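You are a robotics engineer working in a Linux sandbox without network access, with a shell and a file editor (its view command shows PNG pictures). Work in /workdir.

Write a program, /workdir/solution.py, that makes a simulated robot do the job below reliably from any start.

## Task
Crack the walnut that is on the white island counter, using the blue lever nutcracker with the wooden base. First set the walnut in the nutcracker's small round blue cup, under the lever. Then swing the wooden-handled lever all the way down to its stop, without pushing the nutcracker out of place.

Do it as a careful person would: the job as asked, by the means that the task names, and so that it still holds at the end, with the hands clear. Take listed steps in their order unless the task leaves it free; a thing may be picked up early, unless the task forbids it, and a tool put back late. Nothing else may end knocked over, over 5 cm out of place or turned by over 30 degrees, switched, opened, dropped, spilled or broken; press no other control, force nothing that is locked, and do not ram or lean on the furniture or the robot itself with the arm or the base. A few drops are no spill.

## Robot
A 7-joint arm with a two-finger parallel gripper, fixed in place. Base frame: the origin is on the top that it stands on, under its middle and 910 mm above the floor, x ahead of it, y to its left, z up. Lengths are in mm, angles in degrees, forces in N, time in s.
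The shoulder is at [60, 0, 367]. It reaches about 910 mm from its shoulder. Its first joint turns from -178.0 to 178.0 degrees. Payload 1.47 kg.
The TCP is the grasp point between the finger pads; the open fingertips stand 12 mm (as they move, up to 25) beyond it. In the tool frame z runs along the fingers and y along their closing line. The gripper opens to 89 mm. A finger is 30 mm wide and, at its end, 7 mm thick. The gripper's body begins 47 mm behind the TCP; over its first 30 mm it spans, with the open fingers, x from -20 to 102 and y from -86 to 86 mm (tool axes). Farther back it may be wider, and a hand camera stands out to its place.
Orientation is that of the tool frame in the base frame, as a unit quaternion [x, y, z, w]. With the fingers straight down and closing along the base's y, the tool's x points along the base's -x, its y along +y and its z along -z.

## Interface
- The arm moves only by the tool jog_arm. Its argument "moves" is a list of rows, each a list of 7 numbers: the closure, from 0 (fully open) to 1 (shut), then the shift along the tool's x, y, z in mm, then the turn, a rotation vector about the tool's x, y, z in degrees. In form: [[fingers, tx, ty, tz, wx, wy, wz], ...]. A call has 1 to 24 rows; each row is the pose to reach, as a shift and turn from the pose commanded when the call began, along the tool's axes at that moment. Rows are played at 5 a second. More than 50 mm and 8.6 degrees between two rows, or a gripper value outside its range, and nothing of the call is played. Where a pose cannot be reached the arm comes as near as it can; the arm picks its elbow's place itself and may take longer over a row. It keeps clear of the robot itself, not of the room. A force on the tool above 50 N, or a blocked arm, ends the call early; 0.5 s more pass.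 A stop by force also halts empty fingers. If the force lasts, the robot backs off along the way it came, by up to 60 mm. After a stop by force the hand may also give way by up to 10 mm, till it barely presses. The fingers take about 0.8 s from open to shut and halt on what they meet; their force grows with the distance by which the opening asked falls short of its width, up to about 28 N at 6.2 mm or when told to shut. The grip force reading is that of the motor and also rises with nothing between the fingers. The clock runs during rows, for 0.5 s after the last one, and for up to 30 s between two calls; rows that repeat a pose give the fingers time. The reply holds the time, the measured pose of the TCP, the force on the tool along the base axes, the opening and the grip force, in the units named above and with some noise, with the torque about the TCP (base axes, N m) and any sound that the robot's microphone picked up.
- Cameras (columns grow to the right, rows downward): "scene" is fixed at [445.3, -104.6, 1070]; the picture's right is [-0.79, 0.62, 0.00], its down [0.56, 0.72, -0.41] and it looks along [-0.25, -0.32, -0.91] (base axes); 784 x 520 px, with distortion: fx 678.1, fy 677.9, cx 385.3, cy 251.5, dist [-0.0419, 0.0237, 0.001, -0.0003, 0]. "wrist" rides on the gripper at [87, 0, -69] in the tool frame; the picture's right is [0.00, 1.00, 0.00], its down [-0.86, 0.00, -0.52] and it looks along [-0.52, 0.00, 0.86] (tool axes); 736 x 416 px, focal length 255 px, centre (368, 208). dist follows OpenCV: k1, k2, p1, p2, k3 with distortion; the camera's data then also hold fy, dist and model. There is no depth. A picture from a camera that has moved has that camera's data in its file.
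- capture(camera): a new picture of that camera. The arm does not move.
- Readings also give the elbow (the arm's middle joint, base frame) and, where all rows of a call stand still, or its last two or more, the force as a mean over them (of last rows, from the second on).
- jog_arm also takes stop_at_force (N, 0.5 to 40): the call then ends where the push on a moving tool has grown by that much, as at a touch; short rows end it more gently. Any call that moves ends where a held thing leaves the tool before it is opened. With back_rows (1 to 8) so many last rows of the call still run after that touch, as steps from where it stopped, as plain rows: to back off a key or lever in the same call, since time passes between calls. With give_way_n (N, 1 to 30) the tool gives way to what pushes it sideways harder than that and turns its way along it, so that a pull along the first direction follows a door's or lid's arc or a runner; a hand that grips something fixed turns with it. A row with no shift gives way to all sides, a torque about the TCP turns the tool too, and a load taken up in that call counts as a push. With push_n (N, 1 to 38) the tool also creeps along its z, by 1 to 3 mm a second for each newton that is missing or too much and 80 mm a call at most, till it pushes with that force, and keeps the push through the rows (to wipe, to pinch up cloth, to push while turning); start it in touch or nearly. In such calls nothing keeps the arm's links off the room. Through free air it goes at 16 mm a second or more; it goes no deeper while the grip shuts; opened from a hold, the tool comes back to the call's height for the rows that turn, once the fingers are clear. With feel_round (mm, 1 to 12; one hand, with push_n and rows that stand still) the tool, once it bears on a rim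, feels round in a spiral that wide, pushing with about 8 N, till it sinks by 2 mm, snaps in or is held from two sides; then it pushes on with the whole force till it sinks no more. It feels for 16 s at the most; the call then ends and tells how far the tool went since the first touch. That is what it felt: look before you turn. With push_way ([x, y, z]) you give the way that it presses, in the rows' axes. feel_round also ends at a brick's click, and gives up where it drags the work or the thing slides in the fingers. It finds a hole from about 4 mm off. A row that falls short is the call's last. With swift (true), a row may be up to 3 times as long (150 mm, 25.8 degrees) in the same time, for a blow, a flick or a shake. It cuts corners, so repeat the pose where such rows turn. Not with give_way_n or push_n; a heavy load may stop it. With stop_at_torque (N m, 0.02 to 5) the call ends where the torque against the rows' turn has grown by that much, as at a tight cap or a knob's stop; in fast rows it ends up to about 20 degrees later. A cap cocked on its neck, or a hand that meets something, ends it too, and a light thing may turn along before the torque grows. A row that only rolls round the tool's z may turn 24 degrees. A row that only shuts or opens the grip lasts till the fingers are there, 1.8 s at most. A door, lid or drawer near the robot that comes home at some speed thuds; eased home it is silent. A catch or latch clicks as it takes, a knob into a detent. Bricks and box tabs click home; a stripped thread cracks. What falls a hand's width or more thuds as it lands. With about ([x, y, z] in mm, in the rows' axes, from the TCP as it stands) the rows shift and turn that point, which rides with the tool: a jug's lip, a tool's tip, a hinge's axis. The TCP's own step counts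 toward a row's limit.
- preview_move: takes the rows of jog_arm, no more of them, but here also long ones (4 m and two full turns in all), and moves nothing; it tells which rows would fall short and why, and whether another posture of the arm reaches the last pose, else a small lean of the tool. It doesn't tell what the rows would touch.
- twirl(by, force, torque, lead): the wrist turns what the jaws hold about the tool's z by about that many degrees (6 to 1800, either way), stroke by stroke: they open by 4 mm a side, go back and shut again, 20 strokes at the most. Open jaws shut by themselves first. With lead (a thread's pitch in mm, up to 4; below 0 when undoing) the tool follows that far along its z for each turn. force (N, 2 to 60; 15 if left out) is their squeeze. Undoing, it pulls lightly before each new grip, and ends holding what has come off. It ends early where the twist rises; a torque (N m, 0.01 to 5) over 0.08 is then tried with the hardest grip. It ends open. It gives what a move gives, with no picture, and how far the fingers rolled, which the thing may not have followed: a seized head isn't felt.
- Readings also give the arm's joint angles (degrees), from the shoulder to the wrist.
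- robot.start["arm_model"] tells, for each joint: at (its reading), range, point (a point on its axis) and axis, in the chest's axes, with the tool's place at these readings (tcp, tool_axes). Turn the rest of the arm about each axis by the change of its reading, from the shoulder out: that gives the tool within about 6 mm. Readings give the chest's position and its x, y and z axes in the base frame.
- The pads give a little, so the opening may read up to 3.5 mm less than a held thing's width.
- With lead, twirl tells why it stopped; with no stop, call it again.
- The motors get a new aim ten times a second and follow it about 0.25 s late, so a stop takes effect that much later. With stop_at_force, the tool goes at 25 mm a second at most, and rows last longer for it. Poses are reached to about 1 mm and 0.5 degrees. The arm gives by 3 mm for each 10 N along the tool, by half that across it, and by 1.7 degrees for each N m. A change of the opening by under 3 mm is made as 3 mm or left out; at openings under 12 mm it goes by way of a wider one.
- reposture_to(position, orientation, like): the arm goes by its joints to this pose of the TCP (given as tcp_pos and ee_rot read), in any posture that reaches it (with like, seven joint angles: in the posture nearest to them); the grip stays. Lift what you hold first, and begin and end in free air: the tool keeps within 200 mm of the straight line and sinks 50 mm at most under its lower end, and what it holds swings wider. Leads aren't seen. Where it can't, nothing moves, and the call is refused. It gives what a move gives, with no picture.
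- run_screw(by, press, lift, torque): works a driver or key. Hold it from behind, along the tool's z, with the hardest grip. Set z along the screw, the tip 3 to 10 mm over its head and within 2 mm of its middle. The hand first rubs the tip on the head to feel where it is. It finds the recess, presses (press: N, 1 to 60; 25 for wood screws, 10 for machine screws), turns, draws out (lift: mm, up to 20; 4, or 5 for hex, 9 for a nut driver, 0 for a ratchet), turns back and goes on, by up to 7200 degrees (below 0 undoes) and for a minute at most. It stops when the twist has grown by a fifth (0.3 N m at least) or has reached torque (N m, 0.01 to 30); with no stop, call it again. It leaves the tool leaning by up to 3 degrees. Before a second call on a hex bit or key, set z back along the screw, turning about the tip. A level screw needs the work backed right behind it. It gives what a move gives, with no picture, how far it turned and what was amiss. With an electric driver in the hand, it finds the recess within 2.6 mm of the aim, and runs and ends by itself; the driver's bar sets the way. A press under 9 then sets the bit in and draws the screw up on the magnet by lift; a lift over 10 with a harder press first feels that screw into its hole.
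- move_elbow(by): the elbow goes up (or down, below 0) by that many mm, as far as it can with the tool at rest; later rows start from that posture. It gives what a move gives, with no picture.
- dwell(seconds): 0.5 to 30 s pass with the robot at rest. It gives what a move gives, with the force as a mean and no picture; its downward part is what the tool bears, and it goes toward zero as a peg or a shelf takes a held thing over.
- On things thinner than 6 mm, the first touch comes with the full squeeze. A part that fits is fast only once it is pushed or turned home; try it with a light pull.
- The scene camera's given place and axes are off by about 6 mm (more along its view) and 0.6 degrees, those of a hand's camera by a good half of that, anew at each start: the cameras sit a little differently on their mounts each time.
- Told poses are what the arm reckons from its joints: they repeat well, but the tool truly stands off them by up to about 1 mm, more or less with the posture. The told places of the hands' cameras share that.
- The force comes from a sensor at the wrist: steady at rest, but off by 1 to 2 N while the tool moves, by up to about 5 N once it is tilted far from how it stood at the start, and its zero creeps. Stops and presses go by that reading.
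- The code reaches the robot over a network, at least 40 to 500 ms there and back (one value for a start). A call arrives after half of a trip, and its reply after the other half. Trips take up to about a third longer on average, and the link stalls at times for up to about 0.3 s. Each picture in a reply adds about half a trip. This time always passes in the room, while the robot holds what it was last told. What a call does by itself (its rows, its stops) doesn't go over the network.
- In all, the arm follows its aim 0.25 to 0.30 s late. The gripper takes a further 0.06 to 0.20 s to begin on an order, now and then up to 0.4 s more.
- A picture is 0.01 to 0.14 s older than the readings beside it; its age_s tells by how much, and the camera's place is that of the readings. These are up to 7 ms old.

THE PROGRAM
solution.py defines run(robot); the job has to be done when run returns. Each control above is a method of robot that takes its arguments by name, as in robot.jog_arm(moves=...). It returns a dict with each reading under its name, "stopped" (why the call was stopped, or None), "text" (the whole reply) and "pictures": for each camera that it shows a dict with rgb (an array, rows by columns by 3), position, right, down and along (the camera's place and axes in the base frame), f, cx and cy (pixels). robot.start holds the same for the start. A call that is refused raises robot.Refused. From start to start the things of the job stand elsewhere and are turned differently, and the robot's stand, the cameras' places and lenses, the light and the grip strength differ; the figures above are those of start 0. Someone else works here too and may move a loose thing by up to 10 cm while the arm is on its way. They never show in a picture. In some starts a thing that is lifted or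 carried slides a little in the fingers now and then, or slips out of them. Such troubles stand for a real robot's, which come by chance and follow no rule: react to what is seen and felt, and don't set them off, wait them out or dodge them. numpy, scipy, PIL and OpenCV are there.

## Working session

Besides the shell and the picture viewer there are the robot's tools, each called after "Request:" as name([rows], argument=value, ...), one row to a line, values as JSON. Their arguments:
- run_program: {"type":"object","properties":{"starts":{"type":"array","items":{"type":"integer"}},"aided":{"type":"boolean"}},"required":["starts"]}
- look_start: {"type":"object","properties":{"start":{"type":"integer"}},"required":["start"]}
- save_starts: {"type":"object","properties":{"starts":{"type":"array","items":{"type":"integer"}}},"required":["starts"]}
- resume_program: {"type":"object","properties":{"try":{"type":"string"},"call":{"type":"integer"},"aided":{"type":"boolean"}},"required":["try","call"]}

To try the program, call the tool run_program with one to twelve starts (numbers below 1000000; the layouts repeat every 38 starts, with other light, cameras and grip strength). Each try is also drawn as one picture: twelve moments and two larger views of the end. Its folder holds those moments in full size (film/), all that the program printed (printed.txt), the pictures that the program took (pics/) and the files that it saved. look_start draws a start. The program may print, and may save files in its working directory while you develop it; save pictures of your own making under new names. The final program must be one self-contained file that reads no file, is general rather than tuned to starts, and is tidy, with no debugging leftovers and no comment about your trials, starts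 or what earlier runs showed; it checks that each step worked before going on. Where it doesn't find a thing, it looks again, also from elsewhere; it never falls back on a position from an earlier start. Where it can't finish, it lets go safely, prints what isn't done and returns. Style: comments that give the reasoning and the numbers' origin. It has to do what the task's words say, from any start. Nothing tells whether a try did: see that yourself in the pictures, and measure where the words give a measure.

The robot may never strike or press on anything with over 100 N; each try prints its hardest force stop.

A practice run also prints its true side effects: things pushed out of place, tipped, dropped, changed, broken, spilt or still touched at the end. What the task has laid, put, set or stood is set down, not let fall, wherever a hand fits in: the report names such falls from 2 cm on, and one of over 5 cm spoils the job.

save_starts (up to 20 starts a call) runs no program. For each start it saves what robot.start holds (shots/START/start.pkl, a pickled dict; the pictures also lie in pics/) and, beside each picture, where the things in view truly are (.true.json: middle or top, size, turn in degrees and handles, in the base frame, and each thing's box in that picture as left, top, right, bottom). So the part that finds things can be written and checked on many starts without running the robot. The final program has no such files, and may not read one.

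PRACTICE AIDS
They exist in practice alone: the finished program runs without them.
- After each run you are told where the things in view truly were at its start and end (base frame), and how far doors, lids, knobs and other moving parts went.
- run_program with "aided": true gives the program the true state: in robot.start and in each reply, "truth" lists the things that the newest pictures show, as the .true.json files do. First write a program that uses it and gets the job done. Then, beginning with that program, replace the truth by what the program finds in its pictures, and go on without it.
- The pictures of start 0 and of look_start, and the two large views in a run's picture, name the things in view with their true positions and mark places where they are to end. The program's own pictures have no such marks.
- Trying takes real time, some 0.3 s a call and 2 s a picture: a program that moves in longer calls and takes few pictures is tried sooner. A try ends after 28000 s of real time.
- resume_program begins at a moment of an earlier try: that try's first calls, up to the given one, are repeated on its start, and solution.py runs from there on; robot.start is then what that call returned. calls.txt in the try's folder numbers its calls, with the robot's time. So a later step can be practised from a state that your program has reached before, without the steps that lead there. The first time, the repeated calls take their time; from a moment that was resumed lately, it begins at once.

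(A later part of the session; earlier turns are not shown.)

```bash
cd /workdir && sed -n 1,420p cand.py
```

```text
"""Crack the walnut with the lever nutcracker.

1. Survey the counter with the wrist camera: fit the nutcracker's outline, find the
   walnut and map whatever else stands there.
2. Take the walnut with leaning fingers, carry it low and set it down in the cup.
3. Push the handle along its arc with the shut fingertips until the lever is on its
   stop, let it spring up under the fingers and withdraw.

Every step is checked, by a picture, by the fingers' opening or by force and height.
A step that has failed is taken up again from a new look.
"""

import functools
import itertools

import cv2
import numpy as np
from scipy import ndimage
from scipy.optimize import least_squares
from scipy.spatial.transform import Rotation

UP = np.array([0.0, 0.0, 1.0])

# ---------------------------------------------------------------------------
# Sizes (mm, degrees, N)
# ---------------------------------------------------------------------------

# The robot, from its data sheet; its stand measured in pictures.
SHOULDER = np.array([60.0, 0.0, 367.0])
UPPER_ARM, FOREARM = 298.0, 351.0
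WRIST_BACK = 247.0              # TCP to the last bending joint, along the tool
WRIST_OFFSET = 76.0             # ... and across it, on the shoulder's side
WRIST_RADIUS = 40.0             # of the wrist's housings and the forearm
FULL_OPENING = 88.8
STAND_PLATE = ((-136, -131, 68), (136, 230, 101))   # overhangs a round foot
STAND_FOOT_RADIUS = 116.0

# The walnut is 38 x 33 x 30 and rests on its flattest side.
NUT_HALF_HEIGHT = 15.0
NUT_RADIUS = 17.0

# The nutcracker, measured in side and top views.  Its frame has the origin on
# the counter under the cup, x along the board away from the hinge, z up.
BOARD = ((-73.3, -54.2, 0), (209, 54.2, 24))
CUP_RADIUS, CUP_FLOOR, CUP_RIM = 29.0, 32.0, 38.5
HINGE = np.array([-48.0, 0.0, 82.0])
LEVER_REST, LEVER_STOP = 50.0, -5.0     # slope of the lever: sprung up / on its stop
HANDLE_FROM, HANDLE_TO, HANDLE_RADIUS = 157.0, 264.0, 12.0

# Where the walnut's middle sits in the hand (tool frame): 8 mm inside the pads'
# tip and lower edge, so that the leaning fingers clear the counter and the rim.
GRIP = np.array([-7.0, 0.0, 15.5])
PICK_OPENING = 52.0             # 7 mm to spare on each side of the walnut's length

# Where it lies too tight for that, it is first drawn into the open by a pinch: nearer
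# the tips, and with only 3 mm to spare.
PINCH = np.array([-9.0, 0.0, 20.0])
PINCH_OPENING = 44.0


class Unfinished(Exception):
    """The job cannot be carried on; the message says what is not done."""


# ---------------------------------------------------------------------------
# Poses.  A pose is the array [x, y, z of the TCP, heading, lean, roll].  Headings
# are not wrapped, so a path between two poses also says which way the hand turns.
# ---------------------------------------------------------------------------

def direction(azimuth):
    a = np.radians(azimuth)
    return np.array([np.cos(a), np.sin(a), 0.0])


def azimuth_of(v):
    return np.degrees(np.arctan2(v[1], v[0]))


def wrap(angle):
    return (angle + 180.0) % 360.0 - 180.0


def turn(rotvec):
    return Rotation.from_rotvec(rotvec, degrees=True).as_matrix()


def attitude(heading, lean=0.0, roll=0.0):
    """Tool axes with the camera towards `heading`.  A positive lean swings the
    fingers towards the heading too, which brings the camera on top."""
    ahead, t = direction(heading), np.radians(lean)
    x = ahead * np.cos(t) + UP * np.sin(t)
    z = ahead * np.sin(t) - UP * np.cos(t)
    return np.column_stack([x, np.cross(z, x), z]) @ turn([0, 0, roll])


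def axes_of(pose):
    return attitude(*pose[3:])


def holding(point, heading, lean, roll=0.0, grip=GRIP):
    """The pose that puts the hand's point `grip` at `point`."""
    return np.array([*(point - attitude(heading, lean, roll) @ grip), heading, lean, roll])


def shifted(pose, by):
    return pose + np.concatenate([by, np.zeros(3)])


def backed_off(pose, by):
    return shifted(pose, -by * axes_of(pose)[:, 2])


def bearing(point):
    """The azimuth of a point about the arm's first joint."""
    return azimuth_of(point[:3] - SHOULDER)


def around_robot(azimuth, radius, height, turned=0.0, lean=0.0):
    """A pose whose camera faces away from the robot, or `turned` from there."""
    return np.array([*(SHOULDER * [1, 1, 0] + radius * direction(azimuth) + height * UP),
                     azimuth + turned, lean, 0.0])


def sample_path(poses, step, angle):
    """Poses along a path, at most `step` mm and `angle` degrees apart."""
    path = []
    for a, b in zip(poses, poses[1:]):
        heading, lean, roll = np.abs(b - a)[3:]
        n = np.ceil(max(np.linalg.norm((b - a)[:3]) / step, np.hypot(heading + roll, lean) / angle, 1))
        path += [a + (b - a) * t for t in np.arange(1, n + 1) / n]
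    return path


# ---------------------------------------------------------------------------
# Shapes, for keeping the hand clear of things
# ---------------------------------------------------------------------------

def circle(middle, radius, count=24):
    a = np.linspace(0, 2 * np.pi, count, endpoint=False)
    return np.asarray(middle, float) + radius * np.column_stack([np.cos(a), np.sin(a), 0 * a])


def corners(low, high):
    return np.array(list(itertools.product(*zip(low, high))), float)


def to_box(points, low, high):
    d = np.maximum(np.array(low) - points, points - np.array(high))
    return np.linalg.norm(np.maximum(d, 0), axis=-1) + np.minimum(d.max(-1), 0)


def to_cylinder(points, a, b, radius):
    length = np.linalg.norm(b - a)
    axis = (b - a) / length
    t = (points - a) @ axis
    radial = np.linalg.norm(points - a - t[..., None] * axis, axis=-1) - radius
    axial = np.abs(t - length / 2) - length / 2
    return (np.hypot(np.maximum(radial, 0), np.maximum(axial, 0))
            + np.minimum(np.maximum(radial, axial), 0))


def bar_points(a, b, half_a, half_b=None, step=8.0):
    """Surface points of a bar from a to b whose section is a rectangle in x, y."""
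    a, b, half_a = np.array(a, float), np.array(b, float), np.array(half_a, float)
    half_b = half_a if half_b is None else np.array(half_b, float)
    points = []
    for t in np.linspace(0, 1, int(np.linalg.norm(b - a) / step) + 2):
        hx, hy = half_a + t * (half_b - half_a)
        x, y = np.meshgrid(np.linspace(-hx, hx, int(2 * hx / step) + 2),
                           np.linspace(-hy, hy, int(2 * hy / step) + 2))
        keep = (np.abs(x) == hx) | (np.abs(y) == hy) | (t == 0)
        points.append(np.column_stack([x[keep], y[keep], 0 * x[keep]]) + a + t * (b - a))
    return np.vstack(points)


def fingertip(opening):
    """How far the tips stand beyond the TCP: they ride on 55 mm links, 12 mm when open."""
    return np.sqrt(55.0 ** 2 - (opening / 2 - 8.7) ** 2) - 30.0


def hand_parts(opening):
    """Surface points of the hand's parts in the tool frame, from its outline in pictures."""
    tip, half = fingertip(opening), opening / 2
    elbow_y = np.interp(opening, [0, 36, 89], [46, 62, 81])
    elbow_z = np.interp(opening, [0, 36, 89], [-38, -46, -70])
    parts = [bar_points((0, 0, -47), (0, 0, -155), (22, 52), (38, 46), 12),      # body
             bar_points((0, 0, -155), (0, 0, -200), (38, 38), step=12),          # flange
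             bar_points((-45, 0, -85), (-45, 0, -125), (13, 17)),                # box on the back
             bar_points((80, 0, -92), (35, 0, -122), (5, 5)),                    # camera stalk
             bar_points((98, 0, -67), (99, 0, -94), (4, 14), (12, 14)),          # camera
             bar_points((86, 0, -73), (86, 0, -98), (12, 14))]
    for s in (1, -1):
        parts += [bar_points((0, s * (half + 3.5), tip), (0, s * (half + 3.5), tip - 41), (15, 3.5)),
                  bar_points((0, s * (half + 10.5), tip - 10), (0, s * (half + 10.5), tip - 41), (9, 3.5)),
                  bar_points((0, s * (half + 11), tip - 41), (0, s * 22, -50), (15, 6)),
                  bar_points((0, s * (half + 12), tip - 44), (0, s * elbow_y, elbow_z), (10, 6), (7, 6)),
                  bar_points((0, s * elbow_y, elbow_z), (0, s * 45, -85), (7, 6))]
    return parts


def hand_points(opening):
    return np.vstack(hand_parts(opening))


def elbow_over(wrist):
    """The highest place of the elbow for this place of the wrist."""
    span = np.linalg.norm(SHOULDER - wrist)
    bend = np.arccos(np.clip((FOREARM ** 2 + span ** 2 - UPPER_ARM ** 2) / (2 * FOREARM * span), -1, 1))
    toward = (SHOULDER - wrist) / span
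    outward = direction(bearing(wrist))
    above = outward * toward[2] - UP * (toward @ outward)
    return wrist + FOREARM * (toward * np.cos(bend) + above * np.sin(bend))


def square_to(v, axis):
    """The direction of the part of v that is square to the axis."""
    v = v - axis * (v @ axis)
    return v / max(np.linalg.norm(v), 1e-6)


def forearm_from(joint):
    """The forearm's direction from the wrist.  It is cranked: its tube passes 13 degrees outside the elbow."""
    toward = (elbow_over(joint) - joint) / FOREARM
    return toward * np.cos(np.radians(13)) + square_to(joint - SHOULDER, toward) * np.sin(np.radians(13))


def wrist_joint(pose):
    """The last bending joint with the elbow on top: it is set off from the tool's axis towards the forearm."""
    z = axes_of(pose)[:, 2]
    end = pose[:3] - z * WRIST_BACK
    roughly = end + 40 * (UP - direction(bearing(end)))
    return end + WRIST_OFFSET * square_to(forearm_from(roughly), z)


def wrist_balls(pose, joint, forearm):
    """Middles of balls that cover the wrist and the forearm's near half.  The last bending
    joint's housing stands out to one side, on a bracket from the forearm."""
    z = axes_of(pose)[:, 2]
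    end = pose[:3] - z * WRIST_BACK
    aside = np.cross(joint - end, z) / WRIST_OFFSET
    return np.array([end + 32 * z, end, joint, joint + 48 * aside, joint + 40 * aside + 65 * forearm,
                     joint + 70 * forearm, joint + 140 * forearm])


class Nutcracker:
    """Where the nutcracker stands: its cup's x, y and the board's azimuth."""

    def __init__(self, x, y, yaw):
        self.place = np.array([x, y, yaw], float)
        self.origin, self.yaw = np.array([x, y, 0.0]), yaw
        self.axes = turn([0, 0, yaw])
        self.facing = bearing(self.origin) + wrap(yaw + 180 - bearing(self.origin))     # the heading into the cup

    def to_base(self, local):
        return np.asarray(local, float) @ self.axes.T + self.origin

    def to_local(self, points):
        return (points - self.origin) @ self.axes

    @staticmethod
    def on_lever(along, above=0.0, slope=LEVER_REST):
        """A point of the lever, in the nutcracker's frame."""
        c, s = np.cos(np.radians(slope)), np.sin(np.radians(slope))
        return HINGE + np.array([along * c - above * s, 0.0, along * s + above * c])

    def outlines(self):
        """Corners of convex shapes that cover it."""
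        lever = [self.on_lever(along, above) + [0, side, 0]
                 for along, above, side in corners((0, -13, -13), (HANDLE_TO, 13, 13))]
        post_and_ram = corners((-70, -30, 24), (0, 30, 130))
        return [self.to_base(part) for part in (corners(*BOARD), post_and_ram, lever)]

    def distance(self, points):
        """From the nutcracker with its lever up.  Heights over board and cup count
        fourfold: they are known far better than where the nutcracker stands."""
        q, lever, side = self.to_local(points), self.on_lever, np.array([0.0, 27.0, 0.0])
        tall = np.array([1.0, 1.0, 4.0])
        return np.min([to_box(q * tall, BOARD[0] * tall, BOARD[1] * tall),
                       to_cylinder(q * tall, 0 * UP, CUP_RIM * tall * UP, CUP_RADIUS),
                       to_box(q, (-64, -16, 24), (-33, 16, 82)),                 # post
                       to_box(q, (-53, -45, 24), (-28, 45, 40)),                 # ribs and bolts
                       to_cylinder(q, HINGE - side, HINGE + side, 19),           # hinge
                       to_cylinder(q, lever(48), lever(48, -20), 16),            # ram
                       to_cylinder(q, HINGE, lever(HANDLE_FROM), 8),
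                       to_cylinder(q, lever(HANDLE_FROM), lever(HANDLE_TO), HANDLE_RADIUS)], axis=0)


def stand_outlines():
    """Corners of the convex parts of the robot's stand and column."""
    axis = SHOULDER * [1, 1, 0]
    return [corners(*STAND_PLATE), np.vstack([circle(z * UP, STAND_FOOT_RADIUS) for z in (0, 70)]),
            np.vstack([circle(axis + z * UP, 64) for z in (100, 300)])]


def to_robot(points):
    """Distance from the robot's stand, base flange and column."""
    axis = SHOULDER * [1, 1, 0]
    return np.min([to_box(points, *STAND_PLATE),
                   to_cylinder(points, 0 * UP, 70 * UP, STAND_FOOT_RADIUS),
                   to_cylinder(points, axis + 100 * UP, axis + 115 * UP, 64),
                   to_cylinder(points, axis + 100 * UP, SHOULDER + 60 * UP, 52)], axis=0)


# ---------------------------------------------------------------------------
# The arm
# ---------------------------------------------------------------------------

class Kinematics:
    """The arm follows a path with the least motion of its joints, so where its elbow ends up
    depends on the whole way.  This plays a way through beforehand."""

    def __init__(self, start):
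        model, chest, axes = start["arm_model"], np.array(start["chest position"]), np.array(start["chest axes"])
        self.at = np.array(model["at"])
        self.low, self.high = (np.array(model["range"]) + [4, -4]).T       # joints ease off before their ends
        self.points, self.tcp = chest + np.array(model["point"]) @ axes, chest + np.array(model["tcp"]) @ axes
        self.axes, self.tool = np.array(model["axis"]) @ axes, (np.array(model["tool_axes"]) @ axes).T

    def forward(self, joints):
        """TCP, tool axes, and a point on each joint's axis with that axis."""
        rotation, shift, points, axes = np.eye(3), np.zeros(3), [], []
        for point, axis, turned in zip(self.points, self.axes, turn(self.axes * (joints - self.at)[:, None])):
            points.append(rotation @ point + shift)
            axes.append(rotation @ axis)
            rotation, shift = rotation @ turned, points[-1] - rotation @ turned @ point
        return rotation @ self.tcp + shift, rotation @ self.tool, np.array(points), np.array(axes)

    def play(self, joints, poses, room):
        """The joint angles after this way.  None if it is out of reach, if the elbow sinks more than
        80 mm under its highest place and so swings out over the counter, or if the wrist comes
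        within 10 mm of a thing and nearer than it starts."""
        joints, balls = np.array(joints, float), []
        for pose in sample_path(poses, 20, 4):
            for _ in range(6):
                tcp, tool, points, axes = self.forward(joints)
                error = np.concatenate([(pose[:3] - tcp) / 1000,        # metres and radians
                                        Rotation.from_matrix(axes_of(pose) @ tool.T).as_rotvec()])
                if np.abs(error).max() < 0.001:
                    break
                jacobian = np.vstack([np.cross(axes, tcp - points).T / 1000, axes.T])
                step = np.degrees(np.linalg.pinv(jacobian) @ error)
                free = ~((joints <= self.low) & (step < 0) | (joints >= self.high) & (step > 0))
                step = np.degrees(np.linalg.pinv(jacobian * free) @ error)
                joints = np.clip(joints + step * min(1, 15 / np.abs(step).max()), self.low, self.high)
            else:
                return None
            if points[3, 2] < elbow_over(points[5])[2] - 80:
                return None
            balls.append(wrist_balls(pose, points[5], -axes[4]))
        gaps = room.wrist_gaps(balls)
        return joints if gaps.min() >= min(10, gaps[0] - 2) else None


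class Arm:
    """Moves the tool along paths given in the base frame."""

    MAX_ROWS = 24

    def __init__(self, robot):
        self.robot, self.reply = robot, robot.start
        self.opening = FULL_OPENING
        self.frame = self.measured()        # position and axes that the next rows count from
        position, axes = self.frame
        turned = wrap(azimuth_of(axes[:, 0]) - bearing(position))
        self.pose = np.array([*position, bearing(position) + turned, 0, 0])

    def measured(self):
        return np.array(self.reply["tcp_pos"], float), Rotation.from_quat(self.reply["ee_rot"]).as_matrix()

    def lag(self):
        """How far the TCP stands off its aim; this carries over to nearby poses."""
        return self.measured()[0] - self.frame[0]

    def width(self):
        return self.reply["gripper_width"]

    def joints(self):
        return self.reply["joint angles"]

    def rows(self, poses):
        position, axes = self.frame
        closure = float(np.clip(1 - self.opening / FULL_OPENING, 0, 1))
        return [[closure, *(axes.T @ (pose[:3] - position)).tolist(),
                 *Rotation.from_matrix(axes.T @ axes_of(pose)).as_rotvec(degrees=True).tolist()] for pose in poses]

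    def can_follow(self, poses):
        """Whether joints and self-collision allow this path from where the arm is."""
        path = sample_path([self.pose, *poses], 40, 12)
        keep = np.unique(np.linspace(len(path) - 1, 0, self.MAX_ROWS).round().astype(int))
        try:
            answer = self.robot.preview_move(moves=self.rows([path[i] for i in keep]))
        except self.robot.Refused:
            return False
        return "fall short" not in answer["text"]

    def follow(self, poses, step=35.0, angle=7.0, loaded=False, **options):
        """Go through the poses, in rows of `step` mm and `angle` degrees (50 and 8.6 are allowed).
        False if the move was stopped or fell short.  `loaded` says that the tool pushes on
        something and so lags its aim."""
        path = sample_path([self.pose, *poses], step, angle)
        for i in range(0, len(path), self.MAX_ROWS):
            part = path[i:i + self.MAX_ROWS]
            self.reply = self.robot.jog_arm(moves=self.rows(part), **options)
            position, axes = self.measured()

            def apart(pose):        # a degree weighs as 2 mm; free moves end within 2 mm and 0.5 degrees
                return (np.linalg.norm(pose[:3] - position)
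                        + 2 * np.degrees(Rotation.from_matrix(axes.T @ axes_of(pose)).magnitude()))

            if self.reply["stopped"] or (apart(part[-1]) > 10 and not loaded):
                self.pose = np.array([*position, *min([self.pose, *part], key=apart)[3:]])
                self.frame = position, axes
                return False
            self.pose, self.frame = part[-1], (part[-1][:3], axes_of(part[-1]))
        return True

    def swing(self, pose):
        """Go to a high pose on an arc round the robot."""
        a, b = (np.array([bearing(p), np.linalg.norm((p[:3] - SHOULDER)[:2]), p[2], p[3] - bearing(p), p[4]])
                for p in (self.pose, pose))
```

```bash
cd /workdir && sed -n 420,830p cand.py
```

```text
                for p in (self.pose, pose))
        steps = 1 + int(abs(b - a)[0] / 20)
        arc = [around_robot(*between) for between in np.linspace(a, b, steps + 1)[1:]]
        return self.follow(arc, step=45, angle=8)

    def set_opening(self, opening):
        self.opening = opening
        self.reply = self.robot.jog_arm(moves=self.rows([self.pose] * 4))       # the fingers take 0.8 s

    def reposture(self, pose):
        """Go to a high, fairly upright pose by the joints.  Unlike rows, this keeps the elbow on top
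        and leaves the turning to the last joint."""
        like = [bearing(pose), -15, 0, 110, 0, 70, bearing(pose) - pose[3]]
        try:
            self.reply = self.robot.reposture_to(position=pose[:3].tolist(), like=like,
                                                 orientation=Rotation.from_matrix(axes_of(pose)).as_quat().tolist())
        except self.robot.Refused:
            return False
        self.frame = self.measured() if self.reply["stopped"] else (pose[:3], axes_of(pose))
        self.pose = np.array([*self.frame[0], *pose[3:]])
        return not self.reply["stopped"]


# ---------------------------------------------------------------------------
# Pictures
#
# Colours are judged by "warmth", log(red / blue) less that of the white counter,
# which cancels the light's strength and cast.  The nutcracker's blue has -0.4, its
# board +0.25, its handle and the walnut +0.5.
# ---------------------------------------------------------------------------

EDGE_MARKS = 48     # sought round each outline


def ramp(value, zero, one):
    return np.clip((value - zero) / (one - zero), 0, 1)


class View:
    """One picture with its camera.  `hand` is (TCP, tool axes, opening) for the wrist camera."""

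    def __init__(self, picture, hand=None):
        self.picture, self.hand = picture, hand
        self.mount(np.zeros(6))
        colour = np.log(np.asarray(picture["rgb"], np.float32) + 8)     # 8 keeps the dark parts' grain small
        grey = colour.mean(2)
        colour -= np.median(colour[grey >= np.percentile(grey, 70)], axis=0)
        self.light = colour.mean(2)
        self.warmth = cv2.GaussianBlur(colour[..., 0] - colour[..., 2], (0, 0), 0.7)
        self.redness = cv2.GaussianBlur(colour @ np.float32([1, -2, 1]), (0, 0), 1.5)   # under 0 for yellow-browns
        self.hidden = np.zeros(grey.shape, np.uint8)
        if hand:
            for part in hand_parts(hand[2]):
                if part[:, 0].max() < 70:                           # not the camera itself
                    self.paint(self.hidden, part @ hand[1].T + hand[0])
            self.hidden = cv2.dilate(self.hidden, np.ones((15, 15), np.uint8))
            self.hidden[int(0.9 * len(grey)):] = 1                  # the gripper's body

    def ring(self, middles, radius, count=12):
        """Circles of this radius (mm) that face the camera: how balls there would be outlined."""
        sight = middles - self.position
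        across = np.cross(sight, self.axes[1])
        frame = np.stack([across, np.cross(sight, across)], axis=-2)
        frame /= np.linalg.norm(frame, axis=-1, keepdims=True)
        return middles[..., None, :] + circle(0 * UP, radius, count)[:, :2] @ frame

    def mount(self, error):
        """Shift (mm) and turn (degrees) the camera from its told place, along its own axes."""
        told = np.array([self.picture[name] for name in ("right", "down", "along")], float)
        self.position = np.array(self.picture["position"], float) + error[:3] @ told
        self.axes = turn(error[3:]).T @ told

    def project(self, points):
        p, q = self.picture, (points - self.position) @ self.axes.T
        x, y = np.moveaxis(q[..., :2] / np.maximum(q[..., 2:], 1), -1, 0)
        if p.get("dist") is not None:
            k1, k2, p1, p2, k3 = p["dist"]
            r = np.minimum(x * x + y * y, 1)
            gain = 1 + r * (k1 + r * (k2 + r * k3))
            x, y = (x * gain + 2 * p1 * x * y + p2 * (r + 2 * x * x),
                    y * gain + p1 * (r + 2 * y * y) + 2 * p2 * x * y)
        pixels = np.stack([p["cx"] + p["f"] * x, p["cy"] + p.get("fy", p["f"]) * y], axis=-1)
        return pixels - 0.5     # an array's index names a pixel's middle

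    def ground(self):
        """Where each pixel's ray meets the counter's plane (far off, if it rises)."""
        p, (rows, columns) = self.picture, np.indices(self.light.shape)
        x, y = (columns - p["cx"]) / p["f"], (rows - p["cy"]) / p["f"]
        rays = np.stack([x, y, np.ones(x.shape)], axis=-1) @ self.axes
        return self.position + rays * self.position[2] / np.maximum(-rays[..., 2:], 1e-3)

    def paint(self, mask, points):
        """Fill the outline of a convex thing in a mask."""
        points = points[(points - self.position) @ self.axes[2] > 15]
        if len(points):
            cv2.fillConvexPoly(mask, cv2.convexHull(self.project(points).astype(np.int32)), 1)

    def pixel_size(self, point):
        """In mm, at this point."""
        return (point - self.position) @ self.axes[2] / self.picture["f"]

    def read(self, image, pixels):
        """The image at these pixels; NaN where they are outside or behind the hand."""
        where = np.moveaxis(pixels, -1, 0)[::-1]
        return ndimage.map_coordinates(np.where(self.hidden, np.nan, image), where, order=1, cval=np.nan)

    def at(self, image, points):
        return self.read(image, self.project(points))

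    def hull(self, points):
        """The outline of a convex thing in the picture: corners, sides and their outward normals."""
        pixels = self.project(points)
        corners = pixels[cv2.convexHull(pixels.astype(np.float32), returnPoints=False)[:, 0]]
        sides = np.roll(corners, -1, axis=0) - corners
        return corners, sides, sides[:, ::-1] * [1, -1] / np.linalg.norm(sides, axis=1, keepdims=True)

    def edge_marks(self, points, sign, reach):
        """Pixels on the edge of a convex thing that is warmer (sign 1) or colder (-1) than
        what is behind it, sought within `reach` mm of where it is expected."""
        if ((points - self.position) @ self.axes[2]).min() < 30:
            return np.zeros((0, 2))
        span = max(3.0, reach / self.pixel_size(points.mean(0)))
        corners, sides, normals = self.hull(points)
        lengths = np.linalg.norm(sides, axis=1)
        walk = np.linspace(0, lengths.sum(), EDGE_MARKS, endpoint=False)
        k = np.searchsorted(lengths.cumsum(), walk)
        spots = corners[k] + sides[k] * (1 - (lengths.cumsum()[k] - walk) / lengths[k])[:, None]
        steps = np.arange(-span - 1.5, span + 1.6, 0.25)
        profile = sign * self.read(self.warmth, spots[:, None] + steps[:, None] * normals[k, None])
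        drop = np.nan_to_num(profile[:, :-12] - profile[:, 12:], nan=np.inf)        # over 3 pixels
        best = drop.argmax(1)
        good = (0.08 < drop.max(1)) & (drop.max(1) < np.inf) & (0 < best) & (best < drop.shape[1] - 1)
        return (spots + steps[best + 6, None] * normals[k])[good]

    def misfit(self, points, marks):
        """How far (pixels) the marks lie outside the outline of these points."""
        if not len(marks):
            return np.zeros(0)
        corners, _, normals = self.hull(points)
        return (marks @ normals.T - (corners * normals).sum(1)).max(1)


def mean_seen(values, axis, least=1):
    """Mean of the values that are not NaN; NaN where there are fewer than `least`."""
    count = np.isfinite(values).sum(axis)
    return np.where(count >= least, np.nansum(values, axis) / np.maximum(count, 1), np.nan)


def counter_grid(step, reach=850.0):
    """Points of the counter's plane within the arm's reach."""
    x, y = np.meshgrid(*[np.arange(-reach, reach, step)] * 2, indexing="ij")
    return np.stack([x + SHOULDER[0], y, 0 * x], axis=-1)


# ---------------------------------------------------------------------------
# Finding the nutcracker
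# ---------------------------------------------------------------------------

def spot_nutcracker(views):
    """Try every blue spot as the cup, with the board every way round; None if nothing fits."""
    blue = [ramp(view.warmth, -0.05, -0.2) for view in views]
    wood = [ramp(view.warmth, 0.08, 0.16) * ramp(view.light, -1.2, -0.8) for view in views]
    plain = [ramp(np.abs(view.warmth), 0.16, 0.08) for view in views]

    def share(images, points):
        seen = np.array([view.at(image, points) for view, image in zip(views, images)])
        return mean_seen(mean_seen(seen, 0), -1, points.shape[-2] // 3)

    cups = counter_grid(6).reshape(-1, 3)
    cups = cups[share(blue, cups[:, None] + CUP_FLOOR * UP) > 0.6]
    cup, around = circle(CUP_RIM * UP, 15, 6), circle(BOARD[1][2] * UP, 46, 12)
    fit = np.nan_to_num(share(blue, cups[:, None] + cup) * np.minimum(share(wood, cups[:, None] + around), 0.6))
    options = [Nutcracker(x, y, yaw) for x, y, _ in cups[np.argsort(-fit)[:60]] for yaw in range(0, 360, 4)]
    if not options:
        return None
    lever = Nutcracker.on_lever
    parts = [(blue, cup), (blue, [lever(d) for d in range(0, 140, 20)]),
             (wood, [(u, v, 24) for u in range(50, 205, 30) for v in (-44, 0, 44)]),
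             (wood, [lever(d) for d in range(175, 260, 20)]),
             (plain, [(u, v, 8) for u in range(50, 205, 50) for v in (-72, 72)] + [(230, -30, 8), (230, 30, 8)])]
    shares = np.array([share(images, np.array([o.to_base(part) for o in options])) for images, part in parts])
    scores = np.nan_to_num(shares, nan=0.6).prod(0)         # a part out of view counts as a middling match
    return options[scores.argmax()] if scores.max() > 0.3 else None


def fit_nutcracker(views, guess, mount=None):
    """Fit the outlines of board, cup and handle.  The camera's error on its mount is the same
    in all pictures, so it is fitted too, unless given.  Returns the nutcracker (None if the
    outlines do not match) and that error."""
    ring = circle(0 * UP, 1)[:, [2, 0, 1]] @ turn([0, LEVER_REST, 0])
    parts = [(1, corners(np.add(BOARD[0], 2 * UP), BOARD[1])),      # rounded underneath
             (-1, np.vstack([circle(BOARD[1][2] * UP, CUP_RADIUS - 2, 48), circle(CUP_RIM * UP, CUP_RADIUS, 48)])),
             (1, np.vstack([HANDLE_RADIUS * ring + Nutcracker.on_lever(d) for d in (HANDLE_FROM, HANDLE_TO)]))]
    start = state = np.concatenate([guess.place, np.zeros(6) if mount is None else mount])
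    # The mount's spread is the data sheet's; a third of it is taken because neighbouring marks err alike.
    mount_spread = np.array([2, 2.5, 4.5, 0.25, 0.25, 0.25]) * (1 if mount is None else 0.01)
    spread = np.concatenate([(100, 100, 10), mount_spread]) / 3

    def pairs(state):
        cracker = Nutcracker(*state[:3])
        for view in views:
            view.mount(state[3:])
            for sign, part in parts:
                yield view, sign, cracker.to_base(part)

    def misfits(state):
        return np.concatenate([view.misfit(part, m) for (view, _, part), m in zip(pairs(state), marks)])

    for reach in (14, 8, 4, 4):
        marks = [view.edge_marks(part, sign, reach) for view, sign, part in pairs(state)]
        state = least_squares(lambda s: np.concatenate([misfits(s), (s - start) / spread]), state,
                              loss="soft_l1", f_scale=0.7).x
    close = np.abs(misfits(state)) < 1.5
    matches = close.sum() >= max(EDGE_MARKS / 2 * len(views), len(close) / 2)
    return (Nutcracker(*state[:3]) if matches else None), state[3:]


def cup_is_filled(view, cracker):
    """Whether a good part of the cup's middle shows brown instead of blue; the ram may hide half."""
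    spots = cracker.to_base(np.vstack([circle(CUP_RIM * UP, r, 8) for r in (5, 11)]))
    return (view.at(view.warmth, spots) > 0.1).mean() > 0.25


# ---------------------------------------------------------------------------
# Finding the walnut
# ---------------------------------------------------------------------------

def walnut_likeness(view, middles):
    """For each place, the share of directions in which a brown disc of the walnut's size ends.
    Orange things are warmer than it (over 0.85), the floor's wood is redder."""
    likeness = np.zeros(len(middles))
    brown = (view.at(view.warmth, middles) > 0.2) & (view.at(view.redness, middles) < 0.05)
    inside, outside = (view.at(view.warmth, view.ring(middles[brown], r)) for r in (10, 23))
    ground = np.where(np.isclose(middles[brown, 2:], BOARD[1][2] + NUT_HALF_HEIGHT), 0.25, 0.0)
    ends = ramp(inside, 0.15, 0.25) * ramp(inside - outside, 0.04, 0.14) * ramp(outside - ground, 0.3, 0.15)
    likeness[brown] = np.nan_to_num(mean_seen(ends, -1, 9) * ramp(mean_seen(inside, -1), 1.0, 0.85))
    return likeness


def fit_walnut(views, guess):
    """Fit a ball's outline at the guess's height.  Returns its middle and, for each
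    picture, the share of the outline along which an edge lies within 2.5 mm."""
    def middle(state):
        return np.array([*state[:2], guess[2]])

    def outline(view, state):
        return view.ring(middle(state), state[2], 24)

    def misfits(state):
        return [view.misfit(outline(view, state), m) * view.pixel_size(guess) for view, m in zip(views, marks)]

    start = state = np.array([*guess[:2], NUT_RADIUS])
    for reach in (8, 6):
        marks = [view.edge_marks(outline(view, state), 1, reach) for view in views]
        state = least_squares(lambda s: np.concatenate([*misfits(s), 0.3 * (s - start)]), state, loss="soft_l1",
                              bounds=([-np.inf, -np.inf, NUT_RADIUS - 2.5], [np.inf, np.inf, NUT_RADIUS + 2.5])).x
    return middle(state), np.array([(np.abs(m) < 2.5).sum() / EDGE_MARKS for m in misfits(state)])


def spot_walnut(views, places, least=0.4):
    """The walnut's middle, sought at these places, or None.  Of several pictures two must show
    it.  In full view it matches to 0.85 or more, other round brown things to 0.6."""
    likeness = np.array([walnut_likeness(view, places) for view in views])
    needed = min(2, len(views))
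    scores = np.sort(likeness, axis=0)[-needed]
    scores = np.where(scores > 0.6, scores + 0.1 * likeness.sum(0), 0)
    found = []
    while scores.any() and len(found) < 6:
        k = scores.argmax()
        middle, roundness = fit_walnut([v for v, like in zip(views, likeness[:, k]) if like > 0.6], places[k])
        found.append((np.sort(roundness)[-needed] * np.sort(likeness[:, k])[-needed], middle))
        scores[np.linalg.norm(places - places[k], axis=1) < 25] = 0
    quality, middle = max(found, key=lambda entry: entry[0], default=(0, None))
    return middle if quality > least else None


def resting_places(cracker):
    """Where the walnut's middle can be: over the counter, the board or the cup's floor."""
    places = counter_grid(4, 750).reshape(-1, 3)
    local = cracker.to_local(places)
    places[to_box(local + UP, *BOARD) < 0, 2] = BOARD[1][2]
    places[np.linalg.norm(local, axis=1) < CUP_RADIUS, 2] = CUP_FLOOR
    by_the_post = (local[:, 0] < -CUP_RADIUS / 2) & (to_box(local + UP, *BOARD) < NUT_RADIUS)
    return places[~by_the_post] + NUT_HALF_HEIGHT * UP


# ---------------------------------------------------------------------------
# Mapping the other things on the counter
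# ---------------------------------------------------------------------------

CELL = 6.0          # of the map; a drinking glass's rim shows about this wide


def bare_counter(view):
    """Pixels of wide, pale, colourless areas without edges.  The marble's veins and the
    grain change the light by under 1.8 % a pixel; outlines of glass and china by more."""
    slope = ndimage.gaussian_gradient_magnitude(view.light, 1.2)
    bare = (slope < 0.018) & (np.abs(ndimage.gaussian_filter(view.warmth, 1.5)) < 0.13) & (view.light > -0.6)
    labels, _ = ndimage.label(ndimage.binary_erosion(bare, border_value=1))
    return (labels > 0) & (np.bincount(labels.ravel())[labels] > 2000)      # a glass's mouth is smaller


def counter_top(views, bare, grid):
    """Which points of the grid are on the island: the hull of those that mostly look bare."""
    share = mean_seen(np.array([view.at(mask.astype(float), grid) for view, mask in zip(views, bare)]), 0, 2)
    labels, _ = ndimage.label(share > 0.7)
    cells = np.argwhere(labels == np.bincount(labels[labels > 0], minlength=1).argmax())
    hull = cv2.convexHull(cells[:, ::-1].astype(np.int32))
    return cv2.fillConvexPoly(np.zeros(labels.shape, np.uint8), hull, 1) > 0


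class Clutter:
    """The space over the counter, carved by the pictures: a cell is free if any of them shows
    bare counter through it, and taken if three or more show an unknown thing there."""

    LEVELS = 50     # 300 mm; the hand travels higher than that where it has not looked

    def __init__(self, views, cracker, nut):
        bare, grid = [bare_counter(view) for view in views], counter_grid(CELL)
        self.corner, top = grid[0, 0], counter_top(views, bare, grid)

        # Shadows have edges too: the stand's reaches 25 mm out, the walnut's 15 mm.
        lit = ((to_box(grid + STAND_PLATE[0][2] * UP, *STAND_PLATE) > 25)
               & (np.linalg.norm(grid - nut * [1, 1, 0], axis=-1) > NUT_RADIUS + 15))
        cells = np.argwhere((top & lit)[..., None] & (np.arange(self.LEVELS) >= 2))
        votes = np.zeros(len(cells))
        for view, mask in zip(views, bare):
            known = np.zeros(mask.shape, np.uint8)
            for part in [*cracker.outlines(), *stand_outlines(), view.ring(nut, NUT_RADIUS)]:
                view.paint(known, part)
            behind = np.moveaxis((view.ground() - self.corner)[..., :2] / CELL, -1, 0)
            unknown = ndimage.map_coordinates(top, behind, order=0) & ~ndimage.binary_dilation(known, iterations=5)
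            evidence = np.where(view.hidden, 0, np.where(mask, -len(views), unknown))
            votes += ndimage.map_coordinates(evidence, view.project(self.corner + CELL * cells).T[::-1], order=0)
            cells, votes = cells[votes >= 0], votes[votes >= 0]
        taken = np.zeros((*top.shape, self.LEVELS), bool)
        taken[tuple(cells[votes >= 3].T)] = True

        # A glass shows only its rim, up to 120 mm high, so what is that low counts as solid down
        # to the counter.  Specks, and lumps that float higher, are chance overlaps of other things.
        rim = int(120 / CELL)
        labels, _ = ndimage.label(taken, np.ones((3, 3, 3)))
        sizes = np.bincount(labels.ravel())
        taken &= ((sizes >= 40) & np.isin(np.arange(len(sizes)), labels[..., :rim]))[labels]
        taken[..., rim::-1] = np.logical_or.accumulate(taken[..., rim::-1], axis=-1)
        self.field = np.full(taken.shape, 1000.0)
        if taken.any():     # outlines are blurred, so things end half a cell inside the taken space
            depth = ndimage.distance_transform_cdt(taken) - taken
            self.field = CELL * (ndimage.distance_transform_edt(~taken) - depth + 0.5)

        # More than 15 degrees beside the outermost picture, a tall thing is seen against the room
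        # instead of the counter and goes unmapped.  The arm keeps out of there at any height.
        looked, spokes = [bearing(view.position) for view in views], np.moveaxis(grid - SHOULDER, -1, 0)
        beside = (azimuth_of(spokes) < min(looked) - 15) | (azimuth_of(spokes) > max(looked) + 15)
        off_the_stand = np.hypot(*spokes[:2]) > 200
        self.to_unmapped = CELL * ndimage.distance_transform_edt(~(top & beside & off_the_stand))

    def distance(self, points):
        cells = ((points - self.corner) / CELL).T
        mapped = ndimage.map_coordinates(self.field, cells, order=1, mode="nearest")
        unmapped = ndimage.map_coordinates(self.to_unmapped, cells[:2], order=1, mode="nearest")
        return np.minimum(np.maximum(mapped, points[:, 2] - CELL * self.LEVELS), unmapped)


# ---------------------------------------------------------------------------
# Planning
#
# The cup lies under the raised lever, so the hand has to come in leaning far over
# with its camera on top.  That takes the last joint close to one of its two ends.
# `side` (+1 or -1) says which: the hand turns that way from the arm's own heading
# to pick the walnut, and keeps to that side from then on.
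# ---------------------------------------------------------------------------

AMPLE = 20.0        # a gap that covers the errors of the cameras and of the shapes above
LEAN = 55.0         # of a grasp; near the placing lean, so the walnut arrives lying flat


class Room:
    """Everything that the hand has to keep clear of."""

    def __init__(self, cracker, clutter):
        self.cracker, self.clutter = cracker, clutter

    def wrist_gaps(self, wrists):
        """The least gap that each of these sets of the wrist's balls leaves."""
        balls = np.vstack(wrists)
        gaps = [to_robot(balls), self.cracker.distance(balls), self.clutter(balls), balls[:, 2]]
        return np.min(gaps, axis=0).reshape(len(wrists), -1).min(1) - WRIST_RADIUS

    def gaps(self, poses, hand):
        """The least gap that hand and wrist leave at each of the poses.  The counter's height is
        known exactly, so 4 mm above it are as good as 20 beside a thing.  Things other than the
        nutcracker are only roughly known and count as half as far from the hand.  The wrist
        needs 15 mm more, as it swings with the elbow."""
        points = np.vstack([hand @ axes_of(pose).T + pose[:3] for pose in poses])
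        gaps = [to_robot(points), self.cracker.distance(points), self.clutter(points) / 2, 5 * points[:, 2]]
        wrists = [wrist_balls(pose, joint, forearm_from(joint)) for pose, joint in zip(poses, map(wrist_joint, poses))]
        return np.minimum(np.min(gaps, axis=0).reshape(len(poses), -1).min(1), self.wrist_gaps(wrists) - 15)


def lifted(grasp):
    return shifted(backed_off(grasp, 45), 5 * UP)


def grasps(room, nut, opening):
    """Poses that can take the walnut, best first: room round the hand counts most, then a lean
    near LEAN, no roll, and a heading across the arm, where its wrist has the most play.  Last come
    pinches in which the fingertips, and only they, may brush a thing, by one cell of the map at most."""
    hand, ranked = hand_points(opening), []
    behind_tips = hand[hand[:, 2] < fingertip(opening) - 12]
    grip, least, leans, rolls = GRIP, 2, (LEAN, 60, 65, 45, 35, 20, 10, 0), [0]
```

```bash
cd /workdir && sed -n 830,1214p cand.py
```

```text
    grip, least, leans, rolls = GRIP, 2, (LEAN, 60, 65, 45, 35, 20, 10, 0), [0]
    if opening == PINCH_OPENING:
        grip, least, leans, rolls = PINCH, 0, (*leans, 70), range(-30, 31, 15)
    for lean, roll, side, turned in itertools.product(leans, rolls, (1, -1), range(50, 245, 5)):
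        pose = holding(nut, bearing(nut) + side * turned, lean, roll, grip)
        if abs(side * turned - roll + wrap(bearing(nut) - bearing(backed_off(pose, WRIST_BACK)))) > 205:
            continue        # beyond the last joint's range
        [gap] = room.gaps([pose], hand)
        clear = gap > 0
        if grip is PINCH and -CELL / 2 < gap <= 0:
            [gap] = room.gaps([pose], behind_tips)
        if gap > least:
            way_in_and_out = [backed_off(pose, d) for d in (20, 35, 50, 70, 100)] + [lifted(pose)]
            gap = min(gap, AMPLE, *room.gaps(way_in_and_out, hand))
        if gap > least:
            ranked.append((clear, gap - abs(lean - LEAN) / 8 - abs(roll) / 15 - abs(turned - 80) / 40, pose))
    return [pose for _, _, pose in sorted(ranked, key=lambda entry: entry[:2], reverse=True)]


def elbow_ahead(pose):
    """How far the elbow stands out from the first joint's axis, towards the wrist.
    At 52 mm the upper arm is upright and joints 1 and 3 line up; an arm that comes
    down from there twists round until they reach their ends."""
    wrist = wrist_joint(pose)
    return (elbow_over(wrist) - SHOULDER) @ direction(bearing(wrist))


def routes(room, start, goal, side, hand, keep_low):
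    """Clear ways from start to goal, shortest first: straight, or by one or two poses in
    between.  With keep_low, height counts as length: a walnut that slips must not fall far."""
    middle = bearing((start + goal) / 2)
    low = ((65, 50), (65, 80), (65, 110), (90, 80), (130, 80)) if keep_low else ((65, 80), (130, 80))
    levels = [(r, z, turned, LEAN) for r in (240, 290, 340) for z, turned in low]   # radius, height, turned, lean
    levels += [(r, z, 110, LEAN) for r in (300, 380, 460) for z in (220, 370)] + [(580, 400, 80, 0)]
    stops = [start, goal] + [around_robot(middle + a, r, z, side * turned, lean)
                             for a in (-30, -15, 0, 15, 30) for r, z, turned, lean in levels]
    stops += [shifted(pose, min(up, 400 - pose[2]) * UP) for pose in (start, goal) for up in (120, 300)]
    end_gaps = room.gaps([start, goal], hand)
    if end_gaps[1] < 0:
        return

    @functools.cache
    def leg(i, j):
        """The elbow's least distance ahead on a leg; minus infinity if the leg is not clear.
        Near a tight start or goal a smaller gap has to do; it widens by 1 mm in 12."""
        path = np.array(sample_path([stops[i], stops[j]], 20, 8))
        from_ends = np.linalg.norm(path[:, None] - [start, goal], axis=-1)
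        needed = np.minimum(0.75 * AMPLE, (end_gaps - 2 + from_ends / 12).min(1))
        return min(map(elbow_ahead, path)) if (room.gaps(path, hand) >= needed).all() else -np.inf

    @functools.cache
    def length(i, j):
        step = stops[j] - stops[i]
        return np.linalg.norm(step[:3]) + np.linalg.norm(step[3:]) + (5 * stops[j][2] if keep_low else 0)

    hubs = range(2, len(stops))
    ways = [(0, 1)] + [(0, i, 1) for i in hubs] + [(0, i, j, 1) for i in hubs for j in hubs if i != j]
    ways.sort(key=lambda way: sum(map(length, way, way[1:])))
    for ahead in (100, 60, 20, -1000):
        ahead = min(ahead, elbow_ahead(start) - 10, elbow_ahead(goal) - 10)
        for way in list(ways):
            if all(leg(*pair) >= ahead for pair in (way[:2], way[-2:], *zip(way, way[1:]))):
                ways.remove(way)
                yield [stops[i] for i in way[1:]]


# ---------------------------------------------------------------------------
# The job
# ---------------------------------------------------------------------------

# Survey poses: azimuth from the nutcracker's, radius, turn from the arm's heading, lean.  The
# first five look in towards the robot, the others outwards, so that nothing hides in all of them.
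SURVEY = [(a, 400, 0, 15) for a in (-60, -30, 0, 30, 60)] + [(a, 280, -160, 10) for a in (54, 18, -18, -54)]
SURVEY_HEIGHT = 400.0           # 100 mm over the raised handle
SQUEEZE = 15.0                  # an opening far enough under the walnut's width for the full grip
OVER_RIM = 62.0                 # the walnut's middle on its way in: 8 mm of air under it
PRESS_AT = 235.0                # along the lever: 30 mm from the handle's end


def home_near(pose):
    return around_robot(bearing(pose), 400, SURVEY_HEIGHT + 20)


def at_cup(cracker, side, back=0.0):
    """The walnut held over the cup, or `back` before it.  This heading, lean and roll leave the
    widest gap between the shapes above: the hand passes under the lever, its camera beside it."""
    point = cracker.origin + back * direction(cracker.yaw + side * 14) + OVER_RIM * UP
    return holding(point, cracker.facing + side * 14, 68, side * 15)


def on_handle(cracker, side, slope, follow, above=0.0):
    """The shut fingertips across the handle, leaning by the share `follow` of the lever's slope."""
    point = cracker.to_base(cracker.on_lever(PRESS_AT, HANDLE_RADIUS + above, slope))
    return holding(point, cracker.facing, -follow * max(slope, 0), -90 * side, fingertip(0) * UP)


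class Job:
    def __init__(self, robot):
        self.robot, self.arm, self.kinematics = robot, Arm(robot), Kinematics(robot.start)
        self.mount = np.zeros(6)    # the wrist camera's error
        self.room = None
        self.side = 0               # 0 while the hand is up, clear of everything
        self.blocked = []           # grasps that ran into something, or from which the walnut was not seen

    # Looking

    def look(self):
        picture = self.robot.capture(camera="wrist")["pictures"]["wrist"]
        view = View(picture, (*self.arm.measured(), self.arm.width()))
        view.mount(self.mount)
        return view

    def go_home(self):
        self.arm.swing(home_near(self.arm.pose))
        self.arm.reposture(home_near(self.arm.pose))

    def glimpse_nutcracker(self):
        """Roughly where it stands.  One picture takes in 70 degrees to either side of the arm."""
        ahead = bearing(self.arm.pose)
        for offset in (0, -30, 30):
            self.arm.reposture(around_robot(ahead + offset, 400, SURVEY_HEIGHT + 60, lean=15))
            guess = spot_nutcracker([self.look()])
            if guess:
                return guess
        raise Unfinished("the nutcracker was not found")

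    def survey(self):
        """Find the nutcracker, the walnut and what else stands round them; returns the walnut."""
        self.go_home()
        guess, views = self.room.cracker if self.room else self.glimpse_nutcracker(), []
        for offset in (0, -10, 10):     # further rounds look from between the first one's poses
            middle = bearing(guess.origin) + offset
            poses = [around_robot(middle + a, r, SURVEY_HEIGHT, turned, lean) for a, r, turned, lean in SURVEY]
            views += [self.look() for pose in poses if self.arm.reposture(pose)]
            self.arm.reposture(home_near(self.arm.pose))
            guess = spot_nutcracker(views) or guess
            cracker, mount = fit_nutcracker(views, guess)
            nut = spot_walnut(views, resting_places(cracker)) if cracker else None
            if nut is not None:
                self.mount, self.room = mount, Room(cracker, Clutter(views, cracker, nut).distance)
                return nut
        raise Unfinished("the walnut was not found" if cracker else "the nutcracker was not found")

    def walnut_near(self, expected):
        """Where a new picture shows the walnut: as expected, or clearly somewhere near; else None."""
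        views, places = [self.look()], resting_places(self.room.cracker)
        away = np.linalg.norm((places - expected)[:, :2], axis=1)
        nut = spot_walnut(views, places[away < 12])
        return nut if nut is not None else spot_walnut(views, places[away < 130], least=0.7)

    def cracker_in_place(self, view):
        """Whether the nutcracker stands where the survey found it; one picture tells that to 5 mm."""
        seen, _ = fit_nutcracker([view], self.room.cracker, self.mount)
        return seen is not None and (np.abs(seen.place - self.room.cracker.place) < (10, 10, 3)).all()

    # Moving

    def ways(self, start, joints, goal, side, opening, then=(), carrying=False):
        """Clear routes that the arm can follow, each with the joint angles after `then`."""
        for way in itertools.islice(routes(self.room, start, goal, side, hand_points(opening)[::2], carrying), 20):
            end = self.kinematics.play(joints, [start, *way, *then], self.room)
            if end is not None:
                yield way, end

    def travel(self, goal, then=(), carrying=False):
        """Go to the goal in such a way that the poses `then` can follow."""
        arm = self.arm
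        for way, _ in self.ways(arm.pose, arm.joints(), goal, self.side, arm.width(), then, carrying):
            if arm.can_follow([*way, *then]):
                return arm.follow(way, step=25 if carrying else 35)
        return False

    def withdraw(self):
        """Bring the hand up, clear of everything."""
        if self.side:
            goals = (around_robot(bearing(self.arm.pose), r, 400, self.side * 80) for r in (580, 480))
            if not any(self.travel(goal) for goal in goals):
                raise Unfinished("the hand has no clear way up")
            self.side = 0
            self.go_home()

    def stretch_out(self):
        """From far out the elbow stays on top as the hand comes down."""
        if not self.side:
            self.arm.swing(around_robot(bearing(self.arm.pose), 580, 400))

    # The walnut

    def holds_walnut(self):
        """It is 30 to 38 mm across, and the opening may read 3.5 mm less."""
        return self.arm.opening == SQUEEZE and 25 < self.arm.width() < 42

    def in_cup(self, nut):
        return nut is not None and np.linalg.norm((nut - self.room.cracker.origin)[:2]) < CUP_RADIUS / 2

    def way_to_walnut(self, nut, options):
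        """The best of these grasps from which the walnut can also be brought to the cup, with its
        side and the way to 100 mm before it; None if there is none."""
        arm, cracker = self.arm, self.room.cracker
        for grasp in options[:20]:
            side = np.sign(grasp[3] - bearing(nut))
            if self.side == -side:
                continue
            then = [grasp, lifted(grasp)]
            for way, joints in itertools.islice(
                    self.ways(arm.pose, arm.joints(), backed_off(grasp, 100), side, arm.opening, then), 2):
                onward = self.ways(lifted(grasp), joints, at_cup(cracker, side, 130), side, 2 * NUT_RADIUS,
                                   [at_cup(cracker, side)], carrying=True)
                if any(onward) and arm.can_follow([*way, *then]):
                    return grasp, side, way
        return None

    def approach(self, nut):
        """Open the fingers and go before a grasp.  Returns it, or None if the arm was stopped."""
        for opening in (PICK_OPENING, PINCH_OPENING):
            options = [grasp for grasp in grasps(self.room, nut, opening)
                       if all(np.abs(grasp - bad).max() > 12 for bad in self.blocked)]
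            while options:      # from where the hand is, then from high up
                self.arm.set_opening(opening)
                self.stretch_out()
                plan = self.way_to_walnut(nut, options)
                if plan:
                    grasp, self.side, way = plan
                    return grasp if self.arm.follow(way) else None
                if not self.side:
                    break
                self.withdraw()
        raise Unfinished("the hand cannot get at the walnut where it lies")

    def pick(self, nut):
        """Try to take the walnut.  If the hand ends empty, returns where it is seen now, or None."""
        arm, grasp = self.arm, self.approach(nut)
        if grasp is None:
            return None
        opening = arm.opening
        for next_stop in (35, 0):       # look before each step in: the walnut may have been moved
            seen = self.walnut_near(nut)
            if seen is None:
                self.blocked.append(grasp)
                break
            if np.linalg.norm(seen - nut) > 8:
                break
            grasp, nut = shifted(grasp, seen - nut), seen
            if not arm.follow([shifted(backed_off(grasp, next_stop), -arm.lag())], step=10, stop_at_force=5):
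                self.blocked.append(grasp)
                break
        else:
            arm.set_opening(SQUEEZE)
            if self.holds_walnut():
                arm.follow([lifted(grasp)], step=15)
            if self.holds_walnut() and opening == PICK_OPENING:
                return None
            if self.holds_walnut():     # a pinch is too weak a hold for the way to the cup
                self.set_down(0)
                return self.walnut_near(nut + (lifted(grasp) - grasp)[:3])
            arm.set_opening(opening)
        arm.follow([backed_off(grasp, 100)], step=20)
        return self.walnut_near(nut)

    def set_down(self, floor):
        """Lower the held walnut until it or a finger touches, let go and draw the fingers away."""
        arm = self.arm
        height = (arm.pose[:3] + axes_of(arm.pose) @ GRIP)[2] - (floor + NUT_HALF_HEIGHT)
        arm.follow([shifted(arm.pose, -(height + 3) * UP)], step=2, stop_at_force=4)
        arm.follow([shifted(arm.pose, 1.5 * UP)])       # takes the load off the fingers
        arm.set_opening(arm.width() + 9)
        arm.follow([shifted(arm.pose, 8 * UP), shifted(backed_off(arm.pose, 50), 8 * UP)], step=8)

    def place(self):
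        """Bring the held walnut to the cup.  Returns where it is seen afterwards, or None."""
        arm, side, cracker = self.arm, self.side, self.room.cracker
        before, close, over = (at_cup(cracker, side, back) for back in (130, 45, 0))
        if (self.travel(before, [over], carrying=True) and self.holds_walnut() and self.cracker_in_place(self.look())
                and arm.follow([close], step=20) and self.holds_walnut()):
            if arm.follow([shifted(over, -arm.lag())], step=10, stop_at_force=5):
                self.centre_over(cracker)
                self.set_down(CUP_FLOOR)
            arm.follow([before], step=20)
            if not self.holds_walnut():
                return self.walnut_near(cracker.origin)
        if self.holds_walnut():
            self.set_down(0)
        return None

    def centre_over(self, cracker):
        """The fingers centre the walnut sideways; how far out it sits in them is seen against the cup."""
        middle, [match] = fit_walnut([self.look()], cracker.origin + OVER_RIM * UP)
        ahead = direction(self.arm.pose[3])
        if match > 0.2:     # the fingers hide its sides
            short = np.clip((cracker.origin - middle) @ ahead, -8, 8)
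            self.arm.follow([shifted(self.arm.pose, short * ahead)], step=4)

    # The lever

    def go_over_handle(self):
        """Returns the share of the lever's slope that the hand can follow within its reach."""
        cracker = self.room.cracker
        self.arm.set_opening(0)
        for _ in range(2):      # from where the hand is, then from high up
            self.stretch_out()
            self.side = self.side or 1
            for follow in (0.6, 0.45, 0.3, 0.15):
                top, *stroke = [on_handle(cracker, self.side, slope, follow, above)
                                for slope, above in ((LEVER_REST, 40), (35, 0), (15, 0), (LEVER_STOP - 2, 0))]
                in_reach = np.linalg.norm(wrist_joint(top) - SHOULDER) < UPPER_ARM + FOREARM - 20
                if in_reach and self.travel(top, stroke):
                    return follow
            self.withdraw()
        raise Unfinished("the walnut is in the cup, but the hand cannot get to the lever")

    def stroke(self, follow, most):
        """Push the lever down until it is on its stop or takes `most` N, and let it up again.
        True if it was on its stop."""
        arm, cracker = self.arm, self.room.cracker

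        def pose(slope, above=0.0):
            return on_handle(cracker, self.side, slope, follow, above)

        def push():
            return arm.reply["ft_force"][2]

        # The ram meets the walnut at a slope of 3 degrees, or 12 if that stands on end.  From there
        # on, arm and lever yield so that the push grows by up to 11 N for each degree asked.
        slope, last = 14.0, LEVER_STOP - 1.5
        moving = arm.follow([pose(s) for s in np.linspace(LEVER_REST + 2, slope, 12)], step=20, loaded=True)
        while moving and push() < most and slope > last:
            slope = max(last, slope - min(3, (most + 5 - push()) / 11))
            moving = arm.follow([pose(slope)] * 2, step=2.5 if slope > LEVER_STOP + 1 else 1.2, loaded=True)

        # The fingertips' height tells the lever's slope to half a degree; its spring takes only 2 N.
        height = arm.measured()[0][2] - fingertip(0) - HANDLE_RADIUS - HINGE[2]
        reached, bearing_on = np.degrees(np.arcsin(height / PRESS_AT)), push() > 8
        arm.follow([pose(s) for s in np.linspace(reached + 2, LEVER_REST + 2, 14)] + [pose(LEVER_REST, 40)],
                   step=20, loaded=True)
        return bearing_on and reached < LEVER_STOP + 1

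    def crack(self):
        """True once the lever has been on its stop with the walnut under it."""
        follow, cracker = self.go_over_handle(), self.room.cracker
        view = self.look()
        if not (self.cracker_in_place(view) and cup_is_filled(view, cracker)):
            return False
        # The shell breaks under the first stroke and collapses when the lever lets off, so it takes
        # a second one to reach the stop.  The pushes stay under the 50 N at which the arm gives up.
        if not any(self.stroke(follow, most) for most in (34, 34, 42, 42)):
            raise Unfinished("the walnut is in the cup, but the lever did not go down to its stop")
        view = self.look()
        if not self.cracker_in_place(view):
            print("The nutcracker is not seen in its old place.")
            return True
        return cup_is_filled(view, cracker)

    def do(self):
        nut = None
        for _ in range(12):
            if nut is None:
                self.withdraw()
                nut = self.survey()
            if not self.in_cup(nut):
                nut = self.pick(nut)
                if self.holds_walnut():
                    nut = self.place()
            if self.in_cup(nut):
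                if self.crack():
                    return
                nut = None
        raise Unfinished("the walnut would not stay in the hand or the cup")

    def finish(self):
        if self.holds_walnut():
            self.set_down(0)
        self.withdraw()


def run(robot):
    job = Job(robot)
    try:
        job.do()
        print("The walnut is cracked: the lever has been down to its stop.")
    except (Unfinished, robot.Refused) as reason:
        print(f"Not done, the walnut is not cracked: {reason}.")
    try:
        job.finish()
    except (Unfinished, robot.Refused) as reason:
        print(f"The hand stays where it is: {reason}.")
```

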